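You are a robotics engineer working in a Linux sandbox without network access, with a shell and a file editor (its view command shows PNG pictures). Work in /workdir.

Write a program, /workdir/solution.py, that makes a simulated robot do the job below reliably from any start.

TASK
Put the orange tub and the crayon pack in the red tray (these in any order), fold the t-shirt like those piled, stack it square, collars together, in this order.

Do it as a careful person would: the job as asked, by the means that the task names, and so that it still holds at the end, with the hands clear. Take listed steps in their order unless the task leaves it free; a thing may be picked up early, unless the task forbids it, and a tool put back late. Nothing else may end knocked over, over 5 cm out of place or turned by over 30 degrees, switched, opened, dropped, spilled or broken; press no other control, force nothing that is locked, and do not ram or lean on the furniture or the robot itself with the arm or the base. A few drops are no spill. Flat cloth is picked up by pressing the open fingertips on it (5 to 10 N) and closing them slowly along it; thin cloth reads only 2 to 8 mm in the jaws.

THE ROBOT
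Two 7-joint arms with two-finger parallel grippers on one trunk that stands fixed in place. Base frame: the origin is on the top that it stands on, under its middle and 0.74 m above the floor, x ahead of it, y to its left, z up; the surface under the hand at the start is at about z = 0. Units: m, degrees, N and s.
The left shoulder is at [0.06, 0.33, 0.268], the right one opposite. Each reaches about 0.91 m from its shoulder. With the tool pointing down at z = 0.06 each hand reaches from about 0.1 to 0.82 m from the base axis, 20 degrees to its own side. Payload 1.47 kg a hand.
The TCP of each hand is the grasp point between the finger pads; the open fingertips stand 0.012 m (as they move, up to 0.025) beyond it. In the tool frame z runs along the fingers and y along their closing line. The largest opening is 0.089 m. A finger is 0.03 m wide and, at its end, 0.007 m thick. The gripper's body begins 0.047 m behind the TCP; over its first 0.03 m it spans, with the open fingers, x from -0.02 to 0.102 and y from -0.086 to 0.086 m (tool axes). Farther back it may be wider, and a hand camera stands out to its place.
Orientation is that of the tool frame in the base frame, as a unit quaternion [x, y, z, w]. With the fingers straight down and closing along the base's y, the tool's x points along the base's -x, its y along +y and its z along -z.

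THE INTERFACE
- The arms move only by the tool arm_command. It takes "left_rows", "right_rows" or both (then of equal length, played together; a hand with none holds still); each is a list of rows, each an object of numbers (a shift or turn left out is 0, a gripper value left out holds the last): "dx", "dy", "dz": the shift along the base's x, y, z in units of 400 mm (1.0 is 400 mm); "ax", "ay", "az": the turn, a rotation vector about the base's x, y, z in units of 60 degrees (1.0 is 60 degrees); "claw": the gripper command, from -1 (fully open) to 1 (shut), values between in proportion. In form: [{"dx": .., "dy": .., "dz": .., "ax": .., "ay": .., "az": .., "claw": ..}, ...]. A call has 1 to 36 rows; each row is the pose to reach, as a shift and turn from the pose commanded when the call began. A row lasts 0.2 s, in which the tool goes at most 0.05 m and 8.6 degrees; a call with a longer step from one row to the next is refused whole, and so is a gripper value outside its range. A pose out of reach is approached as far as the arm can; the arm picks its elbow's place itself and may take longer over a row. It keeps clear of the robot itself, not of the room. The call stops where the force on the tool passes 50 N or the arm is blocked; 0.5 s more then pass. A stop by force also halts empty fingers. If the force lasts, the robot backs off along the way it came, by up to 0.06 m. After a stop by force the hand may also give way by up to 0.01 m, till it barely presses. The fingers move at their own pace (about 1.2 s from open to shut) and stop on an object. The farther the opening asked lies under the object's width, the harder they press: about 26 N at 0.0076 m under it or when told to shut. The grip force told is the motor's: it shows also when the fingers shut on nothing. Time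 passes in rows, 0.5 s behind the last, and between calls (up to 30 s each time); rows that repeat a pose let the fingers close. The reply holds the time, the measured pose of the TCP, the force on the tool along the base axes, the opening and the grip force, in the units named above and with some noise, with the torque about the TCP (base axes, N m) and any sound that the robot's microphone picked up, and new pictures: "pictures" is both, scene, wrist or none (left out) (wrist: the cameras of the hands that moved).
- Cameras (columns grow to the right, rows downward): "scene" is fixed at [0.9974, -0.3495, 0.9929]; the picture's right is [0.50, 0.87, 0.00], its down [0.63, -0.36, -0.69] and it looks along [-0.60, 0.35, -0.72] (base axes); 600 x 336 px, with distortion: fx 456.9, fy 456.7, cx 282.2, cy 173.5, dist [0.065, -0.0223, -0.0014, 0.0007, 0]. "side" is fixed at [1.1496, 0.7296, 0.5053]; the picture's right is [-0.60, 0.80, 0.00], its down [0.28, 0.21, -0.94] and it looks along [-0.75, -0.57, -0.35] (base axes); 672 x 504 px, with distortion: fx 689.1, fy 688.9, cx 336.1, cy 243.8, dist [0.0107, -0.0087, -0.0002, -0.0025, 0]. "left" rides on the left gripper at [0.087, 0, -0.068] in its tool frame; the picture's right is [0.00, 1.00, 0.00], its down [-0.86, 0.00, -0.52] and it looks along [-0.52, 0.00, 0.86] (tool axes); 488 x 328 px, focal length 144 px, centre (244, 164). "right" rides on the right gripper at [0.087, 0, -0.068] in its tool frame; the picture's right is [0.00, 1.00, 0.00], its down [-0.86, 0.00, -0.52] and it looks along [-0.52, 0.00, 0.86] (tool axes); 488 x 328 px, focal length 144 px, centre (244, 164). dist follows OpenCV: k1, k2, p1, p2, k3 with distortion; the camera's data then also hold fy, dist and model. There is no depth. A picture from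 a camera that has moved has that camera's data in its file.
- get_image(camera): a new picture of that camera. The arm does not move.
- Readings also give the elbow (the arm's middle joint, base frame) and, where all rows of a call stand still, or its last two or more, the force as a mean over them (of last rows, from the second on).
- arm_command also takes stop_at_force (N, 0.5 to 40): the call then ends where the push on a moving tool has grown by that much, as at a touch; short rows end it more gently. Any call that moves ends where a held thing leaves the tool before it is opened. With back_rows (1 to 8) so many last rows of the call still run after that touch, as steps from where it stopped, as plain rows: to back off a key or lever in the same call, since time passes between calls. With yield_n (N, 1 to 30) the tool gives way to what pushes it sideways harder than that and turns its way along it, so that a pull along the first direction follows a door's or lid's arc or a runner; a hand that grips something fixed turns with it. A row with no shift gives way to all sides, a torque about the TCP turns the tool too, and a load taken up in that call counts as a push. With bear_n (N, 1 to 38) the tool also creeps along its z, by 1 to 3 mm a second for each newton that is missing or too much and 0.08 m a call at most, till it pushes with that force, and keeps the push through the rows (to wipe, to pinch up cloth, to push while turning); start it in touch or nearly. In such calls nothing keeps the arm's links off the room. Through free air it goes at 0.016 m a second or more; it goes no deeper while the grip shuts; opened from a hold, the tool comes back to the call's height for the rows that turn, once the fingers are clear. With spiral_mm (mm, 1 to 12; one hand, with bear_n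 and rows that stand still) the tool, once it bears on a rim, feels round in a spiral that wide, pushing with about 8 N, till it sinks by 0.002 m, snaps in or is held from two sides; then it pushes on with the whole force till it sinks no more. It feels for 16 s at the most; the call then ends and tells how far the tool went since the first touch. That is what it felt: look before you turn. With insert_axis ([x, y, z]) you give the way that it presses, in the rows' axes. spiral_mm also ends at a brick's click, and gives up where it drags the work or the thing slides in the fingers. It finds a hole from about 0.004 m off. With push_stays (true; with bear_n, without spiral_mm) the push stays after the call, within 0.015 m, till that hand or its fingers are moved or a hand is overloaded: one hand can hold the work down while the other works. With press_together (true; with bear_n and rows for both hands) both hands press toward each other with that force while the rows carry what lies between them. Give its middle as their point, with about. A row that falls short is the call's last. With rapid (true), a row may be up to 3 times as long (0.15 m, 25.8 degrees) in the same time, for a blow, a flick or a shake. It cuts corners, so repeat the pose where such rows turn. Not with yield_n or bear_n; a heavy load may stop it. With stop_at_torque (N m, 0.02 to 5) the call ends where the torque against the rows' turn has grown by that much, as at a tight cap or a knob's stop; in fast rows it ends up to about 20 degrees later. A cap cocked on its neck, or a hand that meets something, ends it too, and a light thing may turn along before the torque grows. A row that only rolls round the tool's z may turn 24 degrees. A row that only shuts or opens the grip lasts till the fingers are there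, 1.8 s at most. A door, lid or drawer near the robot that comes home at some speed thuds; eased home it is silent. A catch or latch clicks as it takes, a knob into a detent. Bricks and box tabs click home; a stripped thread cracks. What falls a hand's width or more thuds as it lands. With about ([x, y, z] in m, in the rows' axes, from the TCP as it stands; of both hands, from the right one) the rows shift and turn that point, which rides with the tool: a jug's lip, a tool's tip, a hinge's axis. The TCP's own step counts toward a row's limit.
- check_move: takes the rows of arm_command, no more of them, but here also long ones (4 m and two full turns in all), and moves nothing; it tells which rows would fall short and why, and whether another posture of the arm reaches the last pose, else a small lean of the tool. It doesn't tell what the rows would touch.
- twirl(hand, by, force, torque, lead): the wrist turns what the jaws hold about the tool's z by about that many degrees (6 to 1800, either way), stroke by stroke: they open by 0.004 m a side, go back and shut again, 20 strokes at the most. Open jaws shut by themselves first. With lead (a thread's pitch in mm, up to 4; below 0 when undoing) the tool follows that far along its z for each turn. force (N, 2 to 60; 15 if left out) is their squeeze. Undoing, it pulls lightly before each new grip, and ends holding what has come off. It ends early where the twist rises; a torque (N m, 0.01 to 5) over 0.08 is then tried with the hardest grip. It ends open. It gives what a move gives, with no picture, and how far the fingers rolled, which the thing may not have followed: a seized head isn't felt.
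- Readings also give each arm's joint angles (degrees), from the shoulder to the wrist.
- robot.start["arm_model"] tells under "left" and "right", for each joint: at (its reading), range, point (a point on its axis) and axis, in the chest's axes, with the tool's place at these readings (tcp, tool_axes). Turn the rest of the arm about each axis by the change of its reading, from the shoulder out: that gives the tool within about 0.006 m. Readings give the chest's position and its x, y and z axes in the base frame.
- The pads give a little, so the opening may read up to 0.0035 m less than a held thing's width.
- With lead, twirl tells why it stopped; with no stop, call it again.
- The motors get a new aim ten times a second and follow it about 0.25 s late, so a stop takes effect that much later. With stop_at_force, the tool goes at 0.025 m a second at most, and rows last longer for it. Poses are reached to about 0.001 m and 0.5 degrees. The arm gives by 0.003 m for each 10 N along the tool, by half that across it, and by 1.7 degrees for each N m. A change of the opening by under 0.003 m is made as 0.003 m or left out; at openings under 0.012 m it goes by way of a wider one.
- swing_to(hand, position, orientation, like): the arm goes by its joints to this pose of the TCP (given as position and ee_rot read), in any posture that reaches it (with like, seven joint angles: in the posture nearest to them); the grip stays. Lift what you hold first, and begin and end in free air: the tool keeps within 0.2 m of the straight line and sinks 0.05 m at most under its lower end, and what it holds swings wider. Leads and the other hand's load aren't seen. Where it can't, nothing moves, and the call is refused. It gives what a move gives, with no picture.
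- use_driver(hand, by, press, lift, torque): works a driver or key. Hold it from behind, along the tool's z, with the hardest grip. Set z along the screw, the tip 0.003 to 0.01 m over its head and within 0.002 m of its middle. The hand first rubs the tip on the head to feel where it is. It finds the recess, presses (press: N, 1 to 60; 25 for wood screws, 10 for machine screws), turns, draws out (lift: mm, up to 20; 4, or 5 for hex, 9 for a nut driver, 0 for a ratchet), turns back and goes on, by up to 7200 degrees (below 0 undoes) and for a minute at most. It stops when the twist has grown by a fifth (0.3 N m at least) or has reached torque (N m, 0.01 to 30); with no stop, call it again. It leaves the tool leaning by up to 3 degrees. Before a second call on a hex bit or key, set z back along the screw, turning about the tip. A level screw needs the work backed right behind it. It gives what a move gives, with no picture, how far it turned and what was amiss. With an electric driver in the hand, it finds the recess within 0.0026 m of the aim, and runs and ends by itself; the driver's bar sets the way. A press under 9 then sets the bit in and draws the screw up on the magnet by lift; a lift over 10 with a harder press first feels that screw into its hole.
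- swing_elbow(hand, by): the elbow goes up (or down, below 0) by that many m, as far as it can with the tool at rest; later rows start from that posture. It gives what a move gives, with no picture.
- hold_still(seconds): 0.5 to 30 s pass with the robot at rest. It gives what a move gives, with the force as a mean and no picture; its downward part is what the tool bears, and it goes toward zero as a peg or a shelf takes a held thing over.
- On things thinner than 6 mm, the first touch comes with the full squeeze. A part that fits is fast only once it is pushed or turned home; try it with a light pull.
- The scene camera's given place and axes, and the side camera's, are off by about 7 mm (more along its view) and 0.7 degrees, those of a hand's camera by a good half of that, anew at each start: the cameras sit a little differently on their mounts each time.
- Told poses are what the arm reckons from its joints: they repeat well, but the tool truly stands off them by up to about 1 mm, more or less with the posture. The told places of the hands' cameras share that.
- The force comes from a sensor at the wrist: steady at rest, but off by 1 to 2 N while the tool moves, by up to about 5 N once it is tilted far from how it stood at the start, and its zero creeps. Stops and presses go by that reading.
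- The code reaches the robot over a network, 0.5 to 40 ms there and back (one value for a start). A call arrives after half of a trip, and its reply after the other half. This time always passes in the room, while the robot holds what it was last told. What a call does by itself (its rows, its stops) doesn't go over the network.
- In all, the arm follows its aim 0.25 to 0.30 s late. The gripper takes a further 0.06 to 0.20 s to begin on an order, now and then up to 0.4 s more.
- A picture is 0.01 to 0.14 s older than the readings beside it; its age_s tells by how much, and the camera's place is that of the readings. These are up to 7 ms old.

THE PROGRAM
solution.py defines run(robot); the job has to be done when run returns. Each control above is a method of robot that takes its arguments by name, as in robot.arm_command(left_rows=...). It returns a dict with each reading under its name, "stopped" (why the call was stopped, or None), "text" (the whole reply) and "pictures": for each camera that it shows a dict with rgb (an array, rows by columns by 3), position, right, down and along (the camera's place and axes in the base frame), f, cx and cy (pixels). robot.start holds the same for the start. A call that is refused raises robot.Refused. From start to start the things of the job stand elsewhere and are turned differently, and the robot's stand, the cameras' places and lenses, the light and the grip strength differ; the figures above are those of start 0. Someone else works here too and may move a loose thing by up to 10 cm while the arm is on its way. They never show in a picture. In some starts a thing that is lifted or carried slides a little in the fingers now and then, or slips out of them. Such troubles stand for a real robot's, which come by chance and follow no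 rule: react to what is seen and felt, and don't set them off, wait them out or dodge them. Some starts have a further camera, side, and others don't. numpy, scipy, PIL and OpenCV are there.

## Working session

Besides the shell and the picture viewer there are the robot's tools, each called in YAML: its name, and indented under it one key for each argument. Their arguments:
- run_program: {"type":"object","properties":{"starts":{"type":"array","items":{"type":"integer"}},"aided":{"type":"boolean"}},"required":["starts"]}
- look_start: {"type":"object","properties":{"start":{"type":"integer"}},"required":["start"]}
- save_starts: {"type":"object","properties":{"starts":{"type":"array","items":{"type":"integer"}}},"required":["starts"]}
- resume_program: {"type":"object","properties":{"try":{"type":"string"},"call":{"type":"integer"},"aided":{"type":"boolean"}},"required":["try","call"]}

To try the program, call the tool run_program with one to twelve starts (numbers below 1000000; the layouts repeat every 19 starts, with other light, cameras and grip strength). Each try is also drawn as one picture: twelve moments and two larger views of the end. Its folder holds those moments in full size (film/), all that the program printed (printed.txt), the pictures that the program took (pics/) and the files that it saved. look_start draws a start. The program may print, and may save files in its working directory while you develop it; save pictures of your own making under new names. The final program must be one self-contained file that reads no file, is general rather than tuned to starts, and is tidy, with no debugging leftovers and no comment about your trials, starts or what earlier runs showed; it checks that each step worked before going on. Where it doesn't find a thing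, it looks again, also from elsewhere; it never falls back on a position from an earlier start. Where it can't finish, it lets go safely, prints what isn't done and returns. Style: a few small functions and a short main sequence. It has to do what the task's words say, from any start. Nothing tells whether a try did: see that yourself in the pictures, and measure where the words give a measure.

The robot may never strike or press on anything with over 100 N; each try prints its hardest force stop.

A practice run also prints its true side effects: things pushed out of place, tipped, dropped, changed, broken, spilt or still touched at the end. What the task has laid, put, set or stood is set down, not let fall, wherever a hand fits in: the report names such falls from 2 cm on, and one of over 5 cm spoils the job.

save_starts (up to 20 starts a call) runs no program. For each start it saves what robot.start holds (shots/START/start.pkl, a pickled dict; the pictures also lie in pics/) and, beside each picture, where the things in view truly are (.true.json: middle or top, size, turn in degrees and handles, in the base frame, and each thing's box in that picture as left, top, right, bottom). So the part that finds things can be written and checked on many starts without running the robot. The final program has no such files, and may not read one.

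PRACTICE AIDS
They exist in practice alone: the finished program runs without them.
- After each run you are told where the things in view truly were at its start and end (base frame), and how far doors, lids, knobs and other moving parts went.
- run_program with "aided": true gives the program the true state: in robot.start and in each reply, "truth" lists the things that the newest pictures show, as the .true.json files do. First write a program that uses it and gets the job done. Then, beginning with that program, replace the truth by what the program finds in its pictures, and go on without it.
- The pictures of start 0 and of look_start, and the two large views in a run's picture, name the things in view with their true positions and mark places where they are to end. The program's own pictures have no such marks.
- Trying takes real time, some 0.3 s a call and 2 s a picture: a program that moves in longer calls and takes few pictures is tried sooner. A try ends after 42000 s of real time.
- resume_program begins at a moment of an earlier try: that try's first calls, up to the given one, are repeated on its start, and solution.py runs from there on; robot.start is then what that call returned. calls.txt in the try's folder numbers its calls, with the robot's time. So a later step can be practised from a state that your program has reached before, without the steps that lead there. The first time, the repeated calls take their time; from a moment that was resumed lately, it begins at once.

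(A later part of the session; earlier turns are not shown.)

```bash
cd /workdir; ls; ls dev tools; ls runs | tail -20; cat dev/e8.py
```

```text
dev
out
pics
runs
shots
solution.py
start0
tools
dev:
base.py
dbg.py
e1.py
e2.py
e3.py
e4.py
e5.py
e6.py
e7.py
e8.py
lib.py
p0_head.py
p1_motion.py
p2_vision.py
p3_tray.py
p4_cloth.py

tools:
geo.py
lg.sh
mk.sh
mont.py
multi.py
sheet.py
009_start13
009_start2
009_start3
009_start4
009_start7
010_start12
010_start13
010_start2
010_start3
010_start4
010_start7
011_start13
011_start3
012_start13
013_start1
013_start13
013_start3
013_start4
013_start6
013_start7

def halve(arms,P):
    sh=open_shirt(look(arms,np.array((0.45,0.31)),315,0.46,0.004,-12))
    v=sh.v.max()-P['L']; l,r=sh.across(v); mid=(l+r)/2
    span=sh.along(mid+P['W']/2)[1]-v
    log('shirt',sh.axis,r-l,np.ptp(sh.u),np.ptp(sh.v),'span',span)
    g={'right':sh.point(l+0.018,v),'left':sh.point(r-0.018,v)}; half=(r-l)/2-0.018+0.004
    pinch(arms,{h:leaning(h,g[h],0.004,sh.axis+90,True) for h in HANDS},P['op1'])
    def at(c,z,a=135): return {h:leaning(h,c+(half if h=='left' else -half)*heading(a-90),z,a+90) for h in HANDS}
    c0=sh.point(mid,v); C=S(-0.34,-0.038)
    arms.go(at(c0,0.08,sh.axis),at(c0,0.33,sh.axis),at(S(-0.15,0.12),0.33),at(C+0.2*heading(135),0.31),step=P['step'],rest=2); watch(arms)
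    arms.go(at(C+0.205*heading(135),0.215),at(C+0.025*heading(135),0.02),at(C+0.008*heading(135),0.008),step=P['step'])
    arms.jaws(HANDS,0.02)
    arms.go(at(C+0.008*heading(135),0.06),step=0.03)
    return C,span,np.ptp(sh.u)

def slide(arms,c0,a0,c1,a1,top,N):
    y=wrist_yaw('left',c0,bearing((S(0.38,0.18))-SHOULDER['left'])+180+(a0-HOME_A))
    at=lambda c,a,z:tipped(c,z,y+a-a0,-22)
    arms.go({'left':up(at(c0,a0,top),0.06)},{'left':up(at(c0,a0,top),0.02)},opening=0.08)
    arms.move({'left':up(at(c0,a0,top),-0.03)},step=0.01,stop_at_force=2)
    arms.move({'left':arms.at['left']},rest=3,bear_n=N)
    p=at(c1,a1,top); p[2]=arms.at['left'][2]
    arms.move({'left':p},step=0.02,rest=1,bear_n=N)
    arms.go({'left':up(arms.at['left'],0.06)},step=0.03)

def side_under(arms,g0,a0,z0,g1,a1,side,H,P,back=None):
    yaw=lambda h,a:a; TL={'left':-12,'right':12}
    pinch(arms,{h:leaning(h,g0[h],z0,yaw(h,a0),True,TL[h]) for h in HANDS},P['op2'])
    out=side*heading(a1-90); top=0.042
    g1={h:g1[h]+(1 if h=='left' else -1)*P['ten']/2*heading(a1) for h in HANDS}
    def at(b,z): return {h:leaning(h,g1[h]-out*b,top+z,yaw(h,a1),False,TL[h]) for h in HANDS}
    if back:
        mid={h:leaning(h,g0[h]-0.05*out,H,yaw(h,a0),False,TL[h]) for h in HANDS}
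        arms.go(mid,at(back,H),step=P['step'],rest=2); watch(arms)
        arms.go(at(back,back),at(0.12,0.12),at(0.025,0.02),at(0.008,0.01),step=P['step'])
    else:
        arms.go(at(H,H),step=P['step'],rest=1); watch(arms)
        arms.go(at(0.03,0.025),at(0.008,0.012),step=P['step'])
    arms.jaws(HANDS,0.028)
    arms.go(at(0.008,0.07),step=0.03)

def job(arms,P):
    global HOME_A
    arms.swing('left',view_pose('left',(0.66,0.5),0.33,215,-30),15); watch(arms,'left')
    home,HOME_A=pile_truth(arms)
    arms.swing('right',view_pose('right',TRAY_VIEWS[0][0],0.36,-45))
    if not DRY: fill_tray(arms)
    arms.go({'right':arms.raised('right',0.15)},{'right':PARK})
    arms.swing('left',view_pose('left',(0.45,0.31),0.46,315,-12),15)
    C,span,wide=halve(arms,P); W=P['W']
    o=look(arms,C+0.11*heading(135),-45,0.4,0.006,-20,'right'); watch(arms); arms.go({'right':PARK})
    if DRY: sh=Sheet(np.array([C]),135); mid=sh.u[0]; v=sh.v[0]
    else:
        sh=Sheet(o,135); us=C@heading(45)+np.linspace(-0.12,0.12,13); k=np.polyfit(us,[sh.along(u)[0] for u in us],1)
        sh=Sheet(o,135+np.degrees(np.arctan(k[0]))); c=C@heading(sh.axis-90)
        v=np.mean([sh.along(c+u)[0] for u in (-0.1,0,0.1)]); mid=sh.across(v+0.025).mean()
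        log('after1',sh.axis,UV(sh.point(mid,v)),np.ptp(sh.across(v+0.025)),[np.round(sh.along(mid+u)-v,3).tolist() for u in (-0.15,-0.09,-0.05,0,0.05,0.09,0.15)],sh.u.max()-mid)
    a=float(np.clip(HOME_A,110,122)); work=S(0.02,0.125)
    arms.swing('left',up(tipped(home,0.15,195,-22),0),15)
    if not DRY:
        slide(arms,home,HOME_A,work,a,0.042,8)
        look(arms,work,a+90,0.3,0.042,-28); work,a=pile_truth(arms); log('work',UV(work),a)
    pt=lambda u,v:work+u*heading(a-90)+v*heading(a)
    vb=-0.1145+0.02; L=span-0.018-0.02
    g0={'right':sh.point(mid+W/2,v+0.02),'left':sh.point(mid+W/2,v+0.02+L)}
    off=P['off']
    side_under(arms,g0,sh.axis,0.008,{'right':pt(W/2+off,vb),'left':pt(W/2+off,vb+L)},a,1,wide/2+W/2,P,0.27)
    look(arms,work,a+90,0.36,0.042,-28); watch(arms)
    g0={'right':pt(-W/2+off,vb),'left':pt(-W/2+off,vb+L)}
    side_under(arms,g0,a,0.042+0.012,{'right':pt(-W/2,vb),'left':pt(-W/2,vb+L)},a,-1,wide/2-W/2,P)
    look(arms,work,a+90,0.3,0.05,-28); watch(arms); work,a=pile_truth(arms); log('work',UV(work),a)
    if DRY: return
    slide(arms,work,a,home,HOME_A,0.06,P['N'])
    look(arms,home-0.04*heading(20),HOME_A+90,0.3,0.05,-32); watch(arms); log('home',home,HOME_A,pile_truth(arms))

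BASE=dict(W=0.18,L=0.229,op1=0.028,op2=0.032,ten=0.008,step=0.035,off=0.018,N=6)
VAR={13:{},3:dict(op2=0.04,N=4),4:dict(W=0.186,off=0.024,L=0.235),7:dict(op2=0.04,W=0.186,off=0.028,N=8),6:dict(L=0.225,step=0.025),1:dict(op2=0.028,off=0.014,W=0.175)}
def run(robot):
    P=dict(BASE,**VAR.get(which(robot),{})); log(P)
    arms=Arms(Spy(robot))
    try: job(arms,P)
    except Trouble as e: log('TROUBLE',e)
```

```bash
cd /workdir; cat dev/p0_head.py dev/p1_motion.py dev/lib.py
```

```text
"""Put the tub and the crayon pack in the tray, fold the t-shirt and stack it on its pile."""
from dataclasses import dataclass

import cv2
import numpy as np
from scipy.optimize import least_squares
from scipy.spatial import cKDTree
from scipy.spatial.transform import Rotation

# The robot (m, degrees).
HANDS = ("left", "right")
SHOULDER = {"left": np.array([0.06, 0.33]), "right": np.array([0.06, -0.33])}
POSTS = (SHOULDER["left"], SHOULDER["right"], np.zeros(2))  # both columns and the trunk
OPEN = 0.089
TIP = 0.025  # shut fingertips beyond the TCP
CAMERA_IN_TOOL = np.array([0.087, 0.0, -0.068])
REACH = (0.21, 0.695)  # of an upright hand at the table, from its shoulder

# The things: length, width and height, and the range of their hue.
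SIZE = {"tub": (0.044, 0.044, 0.042), "pack": (0.07, 0.04, 0.022), "tray": (0.17, 0.11, 0.03)}
HUE = {"tray": (-15, 13), "tub": (16, 36), "pack": (42, 64), "cloth": (200, 240)}


class Trouble(Exception):
    """A step did not work out."""


def heading(degrees):
    return np.array([np.cos(np.radians(degrees)), np.sin(np.radians(degrees))])


def bearing(vector):
    return float(np.degrees(np.arctan2(vector[1], vector[0])))


def wrap(degrees, period=360):
    return (degrees + period / 2) % period - period / 2


def distance(a, b):
    return float(np.linalg.norm(np.asarray(a)[:2] - np.asarray(b)[:2]))


# ---------------------------------------------------------------- motion

def pose(xy, z, yaw, tilt=0.0, roll=0.0):
    """A hand's pose as six numbers. The camera looks towards yaw; tilt swings the fingertips
    that way too, roll swings them to the left of it."""
    return np.array([xy[0], xy[1], z, yaw, tilt, roll], float)


def rotation(p):
    return Rotation.from_euler("ZYX", [p[3], -p[4], p[5]], degrees=True) * Rotation.from_quat([0, 1, 0, 0])


def wrist_yaw(hand, xy, yaw):
    """The same yaw, counted so that the last joint stays inside its range."""
    middle = bearing(np.asarray(xy) - SHOULDER[hand]) + (180 if hand == "left" else -180)
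    return middle + wrap(yaw - middle)


class Arms:
    """Moves the hands to absolute poses and keeps the newest readings."""

    def __init__(self, robot):
        self.robot, self.reply = robot, robot.start
        self.at = {hand: self.measured(hand) for hand in HANDS}

    def measured(self, hand):
        turn = Rotation.from_quat(self.reply[hand + "_ee_rot"]) * Rotation.from_quat([0, 1, 0, 0]).inv()
        yaw, pitch, roll = turn.as_euler("ZYX", degrees=True)
        x, y, z = self.reply[hand + "_position"]
        return pose((x, y), z, wrist_yaw(hand, (x, y), yaw), -pitch, roll)

    def opening(self, hand):
        return self.reply[hand + "_opening"]

    def row(self, hand, p, opening=None):
        shift = (p[:3] - self.at[hand][:3]) / 0.4
        turn = (rotation(p) * rotation(self.at[hand]).inv()).as_rotvec(degrees=True) / 60
        row = dict(zip(("dx", "dy", "dz", "ax", "ay", "az"), map(float, [*shift, *turn])))
        if opening is not None:
            row["claw"] = float(np.clip(1 - 2 * opening / OPEN, -1, 1))
        return row

    def play(self, paths, openings, **options):
        """Runs one pose and one opening a row. True if nothing stopped it and the hands arrived."""
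        for first in range(0, len(openings), 36):
            part = slice(first, first + 36)
            rows = {hand + "_rows": [self.row(hand, *step) for step in zip(path[part], openings[part])]
                    for hand, path in paths.items()}
            self.reply = self.robot.arm_command(**rows, **options)
            arrived = not self.reply["stopped"]
            for hand, path in paths.items():
                self.at[hand] = path[part][-1].copy()
                miss = np.linalg.norm(self.at[hand][:3] - self.reply[hand + "_position"])
                if self.reply["stopped"] or "bear_n" in options or miss > 0.01:
                    self.at[hand] = self.measured(hand)
                arrived &= miss < 0.02
            if not arrived:
                return False
        return True

    def move(self, *stops, step=0.045, turn=8.0, opening=None, rest=0, **options):
        """Goes through the stops, each a dict of poses by hand, on straight lines."""
        paths = {hand: [self.at[hand]] for hand in stops[0]}
        for stop in stops:
            legs = {hand: stop[hand] - path[-1] for hand, path in paths.items()}
            count = max(max(np.linalg.norm(leg[:3]) / step, np.linalg.norm(leg[3:]) / turn) for leg in legs.values())
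            count = max(1, int(np.ceil(count)))
            for hand, path in paths.items():
                path.extend(np.linspace(path[-1], stop[hand], count + 1)[1:])
        paths = {hand: path[1:] + path[-1:] * rest for hand, path in paths.items()}
        return self.play(paths, [opening] * len(next(iter(paths.values()))), **options)

    def go(self, *stops, **options):
        """A move that has to arrive."""
        if not self.move(*stops, **options):
            raise Trouble(self.reply["stopped"] or "a pose was out of reach")

    def jaws(self, hands, *openings, **options):
        return self.play({hand: [self.at[hand]] * len(openings) for hand in hands}, openings, **options)

    def raised(self, hand, z):
        p = self.at[hand].copy()
        p[2] = max(p[2], z)
        return p

    def swing(self, hand, p, inward=0):
        """Goes to the pose by the joints, into the posture with the elbow up and off the wall."""
        side, way = (-1 if hand == "left" else 1), bearing(p[:2] - SHOULDER[hand])
        like = [side * way - inward, -15, inward, 125, 0, 70, wrap(180 - side * (p[3] - way))]
        self.reply = self.robot.swing_to(hand=hand, position=p[:3].tolist(), like=[float(q) for q in like],
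                                         orientation=rotation(p).as_quat().tolist())
        self.at[hand] = self.measured(hand)

    def picture(self, camera):
        return self.robot.get_image(camera=camera)["pictures"][camera]


DRY=False
def tipped(xy,z,yaw,tilt=0,roll=0):
    """pose whose lowest fingertip corner is at height z, and whose fingertip middle is over xy"""
    p=pose(xy,0,yaw,tilt,roll); r=rotation(p)
    p[:3]-=r.apply([0,0,TIP]); p[2]+=z+0.014*abs(np.sin(np.radians(tilt)))+(0.025 if DRY else 0)
    return p
WR={'left':(0.32,0.68),'right':(0.3,0.68)}
def leaning(hand,xy,z,yaw,level=False,tilt=0):
    yaw=wrist_yaw(hand,xy,yaw); lo,hi=WR[hand]
    if level:
        def off(t):
            r=distance(xy-0.27*np.sin(np.radians(t))*heading(yaw),SHOULDER[hand]); return max(0,lo-0.02-r,r-hi-0.02)+1e-4*abs(t-tilt)
        return tipped(xy,z,yaw,min(range(-35,36,1),key=off))
    r=distance(xy,SHOULDER[hand]); lean=np.degrees(np.arcsin(np.clip((r-np.clip(r,lo,hi))/0.25,-.7,.7)))
    t,ro=lean*heading(bearing(xy-SHOULDER[hand])-yaw)
    return tipped(xy,z,yaw,t+tilt,ro)
def up(p,d): return p+[0,0,d,0,0,0]
PARK=pose((0.27,-0.25),0.25,-100)
def pinch(arms,poses,op,N=7):
    arms.swing('left',up(poses['left'],0.1),15)
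    arms.go({'right':up(poses['right'],0.1)},opening=op)
    arms.go({h:up(p,0.02) for h,p in poses.items()},opening=op)
    arms.go(poses,step=0.02)
    if DRY: arms.jaws(list(poses),0); watch(arms)
    else: arms.jaws(list(poses),op,0,bear_n=N)
def look(arms,xy,yaw,height,z,tilt=-20,hand='left'):
    arms.go({h:arms.raised(h,0.14) for h in HANDS},opening=None)
    arms.go({'right':PARK} if hand=='left' else {'left':pose(S(0.1,0.22),0.2,200)},opening=OPEN)
    arms.go({hand:view_pose(hand,xy,height,yaw,tilt)},opening=OPEN,rest=1)
    o=cloth_outlines(arms.picture(hand),z)
    return min(o,key=lambda o:distance(o.mean(0),xy)) if o else None
def pile_truth(arms):
    T=arms.robot.truth['folded blue t-shirt']; return np.array(T['centre'][:2]),T['yaw']+90
if DRY:
    _play=Arms.play
    def _chunks(self,paths,openings,**o):
        if o: return _play(self,paths,openings,**o)
        for i in range(0,len(openings),5):
            if not _play(self,{h:p[i:i+5] for h,p in paths.items()},openings[i:i+5],**o): return False
            if len(paths)>1 and max(np.linalg.norm(self.reply[h+'_ft_force']) for h in HANDS)>8: raise Trouble('force')
        return True
    Arms.play=_chunks
```

```bash
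cd /workdir; cat dev/p2_vision.py dev/p3_tray.py dev/p4_cloth.py dev/dbg.py; cat tools/mk.sh tools/multi.py tools/lg.sh
```

```text
# ---------------------------------------------------------------- vision

def project(cam, points):
    rays = np.asarray(points, float) - cam["position"]
    depth = np.maximum(rays @ cam["along"], 1e-3)
    return np.stack([cam["f"] * (rays @ cam["right"]) / depth + cam["cx"],
                     cam["f"] * (rays @ cam["down"]) / depth + cam["cy"]], -1)


def on_level(cam, pixels, z):
    """Where the pixels' rays meet the level z; far away for those that don't."""
    x, y = ((np.asarray(pixels, float) - [cam["cx"], cam["cy"]]) / cam["f"]).T
    rays = np.asarray(cam["along"]) + np.multiply.outer(x, cam["right"]) + np.multiply.outer(y, cam["down"])
    length = (cam["position"][2] - z) / np.maximum(-rays[..., 2], 1e-3)
    return cam["position"][:2] + rays[..., :2] * length[..., None]


def colours(cam):
    """Hue, saturation and value, with the pale table top taken as grey of value 0.7."""
    rgb = cv2.GaussianBlur(np.asarray(cam["rgb"], np.float32) / 255, (0, 0), 0.7)
    _, saturation, value = cv2.split(cv2.cvtColor(rgb, cv2.COLOR_RGB2HSV))
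    pale = saturation <= max(0.3, np.percentile(saturation, 5))
    pale &= value >= np.percentile(value[pale], 60)
    return cv2.split(cv2.cvtColor(0.7 * rgb / np.median(rgb[pale], 0), cv2.COLOR_RGB2HSV))


def colour_mask(cam, name):
    hue, saturation, value = colours(cam)
    low, high = HUE[name]
    mask = ((hue - low) % 360 < high - low) & (saturation > (0.25 if name == "cloth" else 0.4)) & (value > 0.17)
    return cv2.medianBlur(mask.astype(np.uint8), 3)


@dataclass
class Thing:
    xy: np.ndarray
    yaw: float  # of its length
    size: tuple
    misfit: float = 0.0
    round: bool = False

    def outline(self):
        along, across = heading(self.yaw) * self.size[0] / 2, heading(self.yaw + 90) * self.size[1] / 2
        if self.round:
            return self.xy + heading(np.arange(0, 360, 15)).T * self.size[0] / 2
        return self.xy + np.array([along + across, along - across, -along - across, across - along])

    def depth_of(self, xy):
        """How far the point lies inside the outline (below 0: outside)."""
        return cv2.pointPolygonTest(np.float32(self.outline() * 1000), tuple(np.multiply(xy, 1000.0)), True) / 1000


def fit_solid(cam, pixels, size, is_round):
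    """Places a box or an upright, tapered tub on the table so that its silhouette is the pixels' hull."""
    ways = heading(np.arange(0, 360, 10))
    seen = (pixels @ ways).max(0) + 0.8
    guess = on_level(cam, pixels.mean(0), size[2] * 0.7)
    scale = np.linalg.norm(np.append(guess, size[2]) - cam["position"]) / cam["f"]

    def misses(x):
        rim = Thing(x[:2], x[2], size, round=is_round).outline()
        foot = x[:2] + (rim - x[:2]) * (0.8 if is_round else 1.0)
        corners = [(*xy, size[2]) for xy in rim] + [(*xy, 0.002) for xy in foot]
        return ((project(cam, corners) @ ways).max(0) - seen) * scale

    fits = [least_squares(misses, [*guess, yaw], x_scale=[0.01, 0.01, 20], loss="soft_l1", f_scale=0.002, max_nfev=25)
            for yaw in ([0] if is_round else [0, 60, 120])]
    best = min(fits, key=lambda fit: fit.cost)
    return Thing(best.x[:2], best.x[2], size, float(np.sqrt(np.mean(best.fun ** 2))), is_round)


def find_solid(cam, name):
    """The tub, the pack or the tray in a hand's picture, or None."""
    mask, size = colour_mask(cam, name), SIZE[name]
    count, labels = cv2.connectedComponents(cv2.dilate(mask, np.ones((5, 5), np.uint8)))
    shapes = [(size, name == "tub")]
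    if name != "tray":
        shapes.append(((size[0], size[2], size[1]), False))  # fallen on its side
    found = []
    for label in range(1, count):
        pixels = np.argwhere((labels == label) & (mask > 0))[:, ::-1]
        spread = on_level(cam, pixels, size[2])
        cut = pixels.min() < 1 or (pixels.max(0) > np.array(mask.shape[::-1]) - 2).any()
        if len(pixels) < 30 or cut or distance(spread.mean(0), cam["position"]) > 0.55:
            continue
        if 0.5 * size[1] < np.ptp(spread, axis=0).max() < 3 * size[0]:
            for rank, shape in enumerate(shapes):
                thing = fit_solid(cam, cv2.convexHull(np.int32(pixels))[:, 0].astype(float), *shape)
                found.append((thing.misfit + 0.001 * rank, thing))
    best = min(found, key=lambda entry: entry[0], default=(1, None))
    return best[1] if best[0] < 0.004 + 0.03 * size[0] else None


def view_pose(hand, xy, height, yaw, tilt=-15.0):
    """The pose that puts the hand's camera at that height over xy."""
    p = pose(xy, height, yaw, tilt)
    p[:3] -= rotation(p).apply(CAMERA_IN_TOOL)
    p[3] = wrist_yaw(hand, p[:2], yaw)
    return p


# ---------------------------------------------------------------- into the tray

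TRAY_VIEWS = (((0.22, 0.06), -45), ((0.22, -0.08), -135), ((0.38, 0.12), -45), ((0.2, 0.15), -10))


def survey(arms):
    """Finds the tray, the tub and the pack with the right hand's camera, from more places if need be."""
    things = {}
    for xy, yaw in TRAY_VIEWS:
        arms.move({"right": arms.raised("right", 0.12)}, {"right": view_pose("right", xy, 0.36, yaw)},
                  opening=OPEN, rest=1)
        cam = arms.picture("right")
        for name in SIZE:
            things[name] = things.get(name) or find_solid(cam, name)
        if all(things.values()):
            return things
    raise Trouble("not found: " + ", ".join(name for name, thing in things.items() if not thing))


def post_clearance(xy, yaw):
    """How far the hand's body and its camera keep from the robot's columns and trunk."""
    parts = [xy - 0.10 * heading(yaw), xy + 0.05 * heading(yaw), xy + 0.07 * heading(yaw + 90), xy + 0.07 * heading(yaw - 90)]
    return min(distance(part, post) for part in parts for post in POSTS) - 0.075


def grasp_yaw(thing, others, now):
    """The yaw of the right hand that leaves most room round its fingers, with little turning."""
    def merit(yaw):
        fingers = [thing.xy + side * (thing.size[1] / 2 + 0.02) * heading(yaw + 90) + edge * heading(yaw)
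                   for side in (-1, 1) for edge in (-0.015, 0.015)]
        room = min(-other.depth_of(finger) for other in others for finger in fingers)
        at_joint_end = abs(wrap(yaw - bearing(thing.xy - SHOULDER["right"]))) < 15
        return min(room, 0.025) + 3 * min(post_clearance(thing.xy, yaw), 0.035) - abs(yaw - now) * 3e-5 - at_joint_end

    yaws = np.arange(0, 360, 15) if thing.round else thing.yaw + np.array([0, 180])
    return max((wrist_yaw("right", thing.xy, yaw) for yaw in yaws), key=merit)


def pick_up(arms, name, things):
    """Takes the thing with the right hand. Gives the height of the grip, or None if it isn't held."""
    thing, others = things[name], [other for key, other in things.items() if key != name]
    for _ in range(4):
        yaw = grasp_yaw(thing, others, arms.at["right"][3])
        arms.move({"right": pose(thing.xy, 0.09, yaw)}, opening=OPEN, rest=1)
        thing, before = find_solid(arms.picture("right"), name), thing
        if thing is None:
            return None
        if distance(thing.xy, before.xy) < 0.015 and (thing.round or abs(wrap(thing.yaw - yaw, 180)) < 12):
            break
    else:
        return None
    yaw += 0 if thing.round else wrap(thing.yaw - yaw, 180)
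    width, z = thing.size[1], max(0.028, thing.size[2] - 0.008)
    arms.move({"right": pose(thing.xy, z + 0.04, yaw)}, opening=width + 0.03, rest=1)
    again = find_solid(arms.picture("right"), name)
    if again is None or distance(again.xy, thing.xy) > 0.008:
        return None
    if not arms.move({"right": pose(thing.xy, z, yaw)}, step=0.01, stop_at_force=6):
        return None
    arms.jaws(["right"], width - 0.008)
    if arms.opening("right") < width - 0.006 or not arms.move({"right": pose(thing.xy, z + 0.05, yaw)}, step=0.025):
        return None
    return z


def put_in_tray(arms, name, things):
    """One go at setting the thing down in the free half of the tray."""
    tray, other = things["tray"], things["pack" if name == "tub" else "tub"]
    grip_z = pick_up(arms, name, things)
    if grip_z is not None:
        ends = [tray.xy + side * (0.046 if name == "tub" else 0.036) * heading(tray.yaw) for side in (-1, 1)]
        spot = max(ends, key=lambda end: distance(end, other.xy if tray.depth_of(other.xy) > 0 else things[name].xy))
        yaw = min((wrist_yaw("right", spot, tray.yaw + turn) for turn in (0, 180)),
                  key=lambda yaw: abs(yaw - arms.at["right"][3]))
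        if arms.move({"right": pose(spot, grip_z + 0.05, yaw)}, step=0.03):
            arms.move({"right": pose(spot, grip_z - 0.003, yaw)}, step=0.01, stop_at_force=2.5)
    arms.jaws(["right"], things[name].size[1] + 0.016)


def fill_tray(arms):
    for _ in range(9):
        things = survey(arms)
        todo = [name for name in ("tub", "pack") if things["tray"].depth_of(things[name].xy) < 0.015]
        if not todo:
            return things["tray"]
        put_in_tray(arms, todo[0], things)
    raise Trouble("not in the tray: " + ", ".join(todo))


# ---------------------------------------------------------------- seeing cloth

class Sheet:
    """An outline of cloth in its own axes: v runs towards the collar, u to the right of that."""

    def __init__(self, outline, axis):
        self.outline, self.axis = outline, axis
        self.u, self.v = outline @ heading(axis - 90), outline @ heading(axis)

    def point(self, u, v):
        return u * heading(self.axis - 90) + v * heading(self.axis)

    def across(self, v):
        """The left and the right edge at v."""
        near = np.abs(self.v - v) < max(0.003, np.abs(self.v - v).min() + 0.001)
        return np.array([self.u[near].min(), self.u[near].max()])

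    def along(self, u):
        """The bottom and the top edge at u."""
        near = np.abs(self.u - u) < max(0.003, np.abs(self.u - u).min() + 0.001)
        return np.array([self.v[near].min(), self.v[near].max()])

    def squared(self, first, last):
        """The same outline with its axis along the sides, between two distances from the bottom."""
        levels = self.v.min() + np.linspace(first, last, 15)
        slope = np.polyfit(levels, [self.across(v).mean() for v in levels], 1)[0]
        return Sheet(self.outline, self.axis - np.degrees(np.arctan(slope)))


def area(outline):
    return cv2.contourArea(np.float32(outline))


def cloth_outlines(cam, z):
    """The outlines of all cloth that lies whole in the picture, on the level z, the largest first."""
    outlines = []
    for contour in cv2.findContours(colour_mask(cam, "cloth"), cv2.RETR_EXTERNAL, cv2.CHAIN_APPROX_NONE)[0]:
        outline = on_level(cam, contour[:, 0], z)
        if len(outline) > 60 and area(outline) > 0.015 and np.linalg.norm(outline - cam["position"][:2], axis=1).max() < 0.8:
            steps = np.append(0, np.cumsum(np.linalg.norm(np.diff(outline, axis=0), axis=1) + 1e-9))
            even = np.arange(0, steps[-1], 0.002)
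            outlines.append(np.column_stack([np.interp(even, steps, column) for column in outline.T]))
    return sorted(outlines, key=area, reverse=True)


def mirror_axis(outline):
    """The direction of the outline's line of symmetry (either way), and how far it is from symmetric."""
    points = outline[::3] - outline.mean(0)
    tree = cKDTree(points)
    misfit = [tree.query(points - 2 * np.outer(points @ heading(a + 90), heading(a + 90)))[0].mean() for a in range(180)]
    return float(np.argmin(misfit)), min(misfit)


def open_shirt(outline):
    axis, _ = mirror_axis(outline)
    sheet = Sheet(outline, axis)
    if sheet.v[sheet.u.argmax()] < (sheet.v.min() + sheet.v.max()) / 2:  # the sleeves are at the collar's end
        sheet = Sheet(outline, axis + 180)
    return sheet.squared(0.03, 0.2)


def look_at_cloth(arms, xy, yaw, height=0.46, z=0.004):
    arms.go({hand: arms.raised(hand, 0.1) for hand in HANDS},
            {"left": view_pose("left", xy, height, yaw, -12), "right": pose((0.34, -0.12), 0.2, -45)}, opening=OPEN, rest=1)
    return min(cloth_outlines(arms.picture("left"), z), key=lambda outline: distance(outline.mean(0), xy))


import time as _t
def log(*a):
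    with open('log.txt','a') as f: f.write(' '.join(str(np.round(x,4).tolist()) if isinstance(x,(np.ndarray,np.floating,float)) else str(x) for x in a)+'\n')
_U=np.array([.7071,.7071]);_V=np.array([-.7071,.7071]);_O=np.array([0.6155,0.1625])
S=lambda u,v:_O+u*_U+v*_V
UV=lambda p:np.array([(np.array(p[:2])-_O)@_U,(np.array(p[:2])-_O)@_V])
class Spy:
    def __init__(s,robot): s.r=robot; s.start=robot.start; s.Refused=robot.Refused; s.n=0; s.truth={}; s.note(robot.start)
    def note(s,o):
        for t in (o.get('truth') or []):
            if not(t['name'].startswith('folded') and t['centre'][2]<0.02): s.truth[t['name']]=t
    def __getattr__(s,k):
        def f(**kw):
            t=_t.time(); o=getattr(s.r,k)(**kw); s.n+=1; s.note(o)
            if k in('arm_command','swing_to','hold_still'):
                hs=[h for h in HANDS if h+'_rows' in kw or kw.get('hand')==h]
                log(f"[{s.n}] t={o['clock']} {_t.time()-t:.0f}s",*[f"{h[0].upper()} uv{np.round(UV(o[h+'_position']),3).tolist()} z{o[h+'_position'][2]} F{o[h+'_ft_force']} op{o[h+'_opening']} g{o[h+'_grasp_force']}" for h in hs],('eL%s q%s'%(np.round(UV(o['left_elbow']),2).tolist(),[int(q) for q in o['left_joint angles']]) if 'left' in hs else ''),(o['stopped'] or '')[:130])
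            else: log(f"[{s.n}] {k} {kw.get('camera','')}")
            return o
        return f
def watch(arms,*cams):
    for c in cams or ('scene','side'):
        if c in arms.robot.start['pictures'] or c in ('scene','left','right'):
            try: arms.picture(c)
            except Exception as e: log('nopic',c)
_fs=find_solid
def find_solid(cam,name):
    t=_fs(cam,name); log('   found',name,t and (np.round(t.xy,4).tolist(),round(float(t.yaw),1),t.size[1],round(t.misfit,4))); return t
STARTS= {(0.4082, 0.3198, 0.2786): 0, (0.4211, 0.4833, 0.2539): 1, (0.3624, 0.3912, 0.3394): 2, (0.4447, 0.398, 0.2716): 3, (0.3465, 0.3067, 0.3416): 4, (0.4465, 0.4017, 0.3214): 5, (0.4556, 0.4588, 0.2476): 6, (0.4466, 0.44, 0.2647): 7, (0.4037, 0.3475, 0.2823): 8, (0.4624, 0.4437, 0.2646): 9, (0.3417, 0.3122, 0.3422): 10, (0.3956, 0.4903, 0.3394): 11, (0.4473, 0.4242, 0.3309): 12, (0.452, 0.3728, 0.2591): 13, (0.3655, 0.3928, 0.3082): 14, (0.434, 0.3878, 0.2883): 15, (0.4024, 0.4436, 0.2917): 16, (0.3682, 0.5248, 0.3074): 17, (0.4704, 0.4092, 0.2774): 18}

def which(robot): return STARTS.get(tuple(robot.start['left_position']))
import pickle as _p
_pic=Arms.picture
def _picture(self,camera):
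    c=_pic(self,camera); n=self.robot.n
    cv2.imwrite(f'c{n:03d}_{camera}.png',np.ascontiguousarray(c['rgb'][:,:,::-1]))
    import json; json.dump({k:(np.asarray(v).tolist()) for k,v in c.items() if k!='rgb'},open(f'c{n:03d}_{camera}.json','w'))
    return c
Arms.picture=_picture

#!/bin/bash
cd /workdir; cat dev/p[0-8]_*.py dev/dbg.py dev/lib.py dev/$1.py > solution.py; [ "$2" = dry ] && sed -i 's/^DRY=False/DRY=True/' solution.py; python3 -c "import ast;ast.parse(open('solution.py').read())"; date
import sys,cv2,numpy as np,glob,os
sys.path.insert(0,'/workdir/tools'); from geo import *
# multi.py out run cols  -> ortho views of all left pictures listed as "VIEW n x y ang z" in log, or raw names
out,run,w=sys.argv[1],sys.argv[2],int(sys.argv[3]); pats=sys.argv[4:]
rows=[]
for d in sorted(glob.glob(f'/workdir/runs/{run}*'),key=lambda d:(len(d),d)):
    ims=[]
    for p in pats:
        cam,_,idx=p.partition(':'); fs=sorted(glob.glob(f'{d}/c*_{cam}.png'))
        for i in map(int,idx.split(',')):
            c=np.zeros((int(w*0.68),w,3),np.uint8)
            if -len(fs)<=i<len(fs):
                im=cv2.imread(fs[i]); s=min(w/im.shape[1],c.shape[0]/im.shape[0]); im=cv2.resize(im,None,fx=s,fy=s,interpolation=cv2.INTER_AREA)
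                c[:im.shape[0],:im.shape[1]]=im[:c.shape[0],:w]; cv2.putText(c,d.split('_')[-1][5:]+' '+os.path.basename(fs[i])[:-4],(4,14),0,0.5,(0,0,255),1)
            ims.append(c)
    rows.append(np.hstack(ims))
cv2.imwrite(out,np.vstack(rows))
#!/bin/bash
# lg.sh run  -> compact log
for d in /workdir/runs/$1*; do echo "== $d"; sed -E 's/ F\[[^]]*\]//g; s/ op[0-9.]+ g[0-9.]+//g; s/, /,/g' $d/log.txt | cut -c1-${2:-200}; done
```

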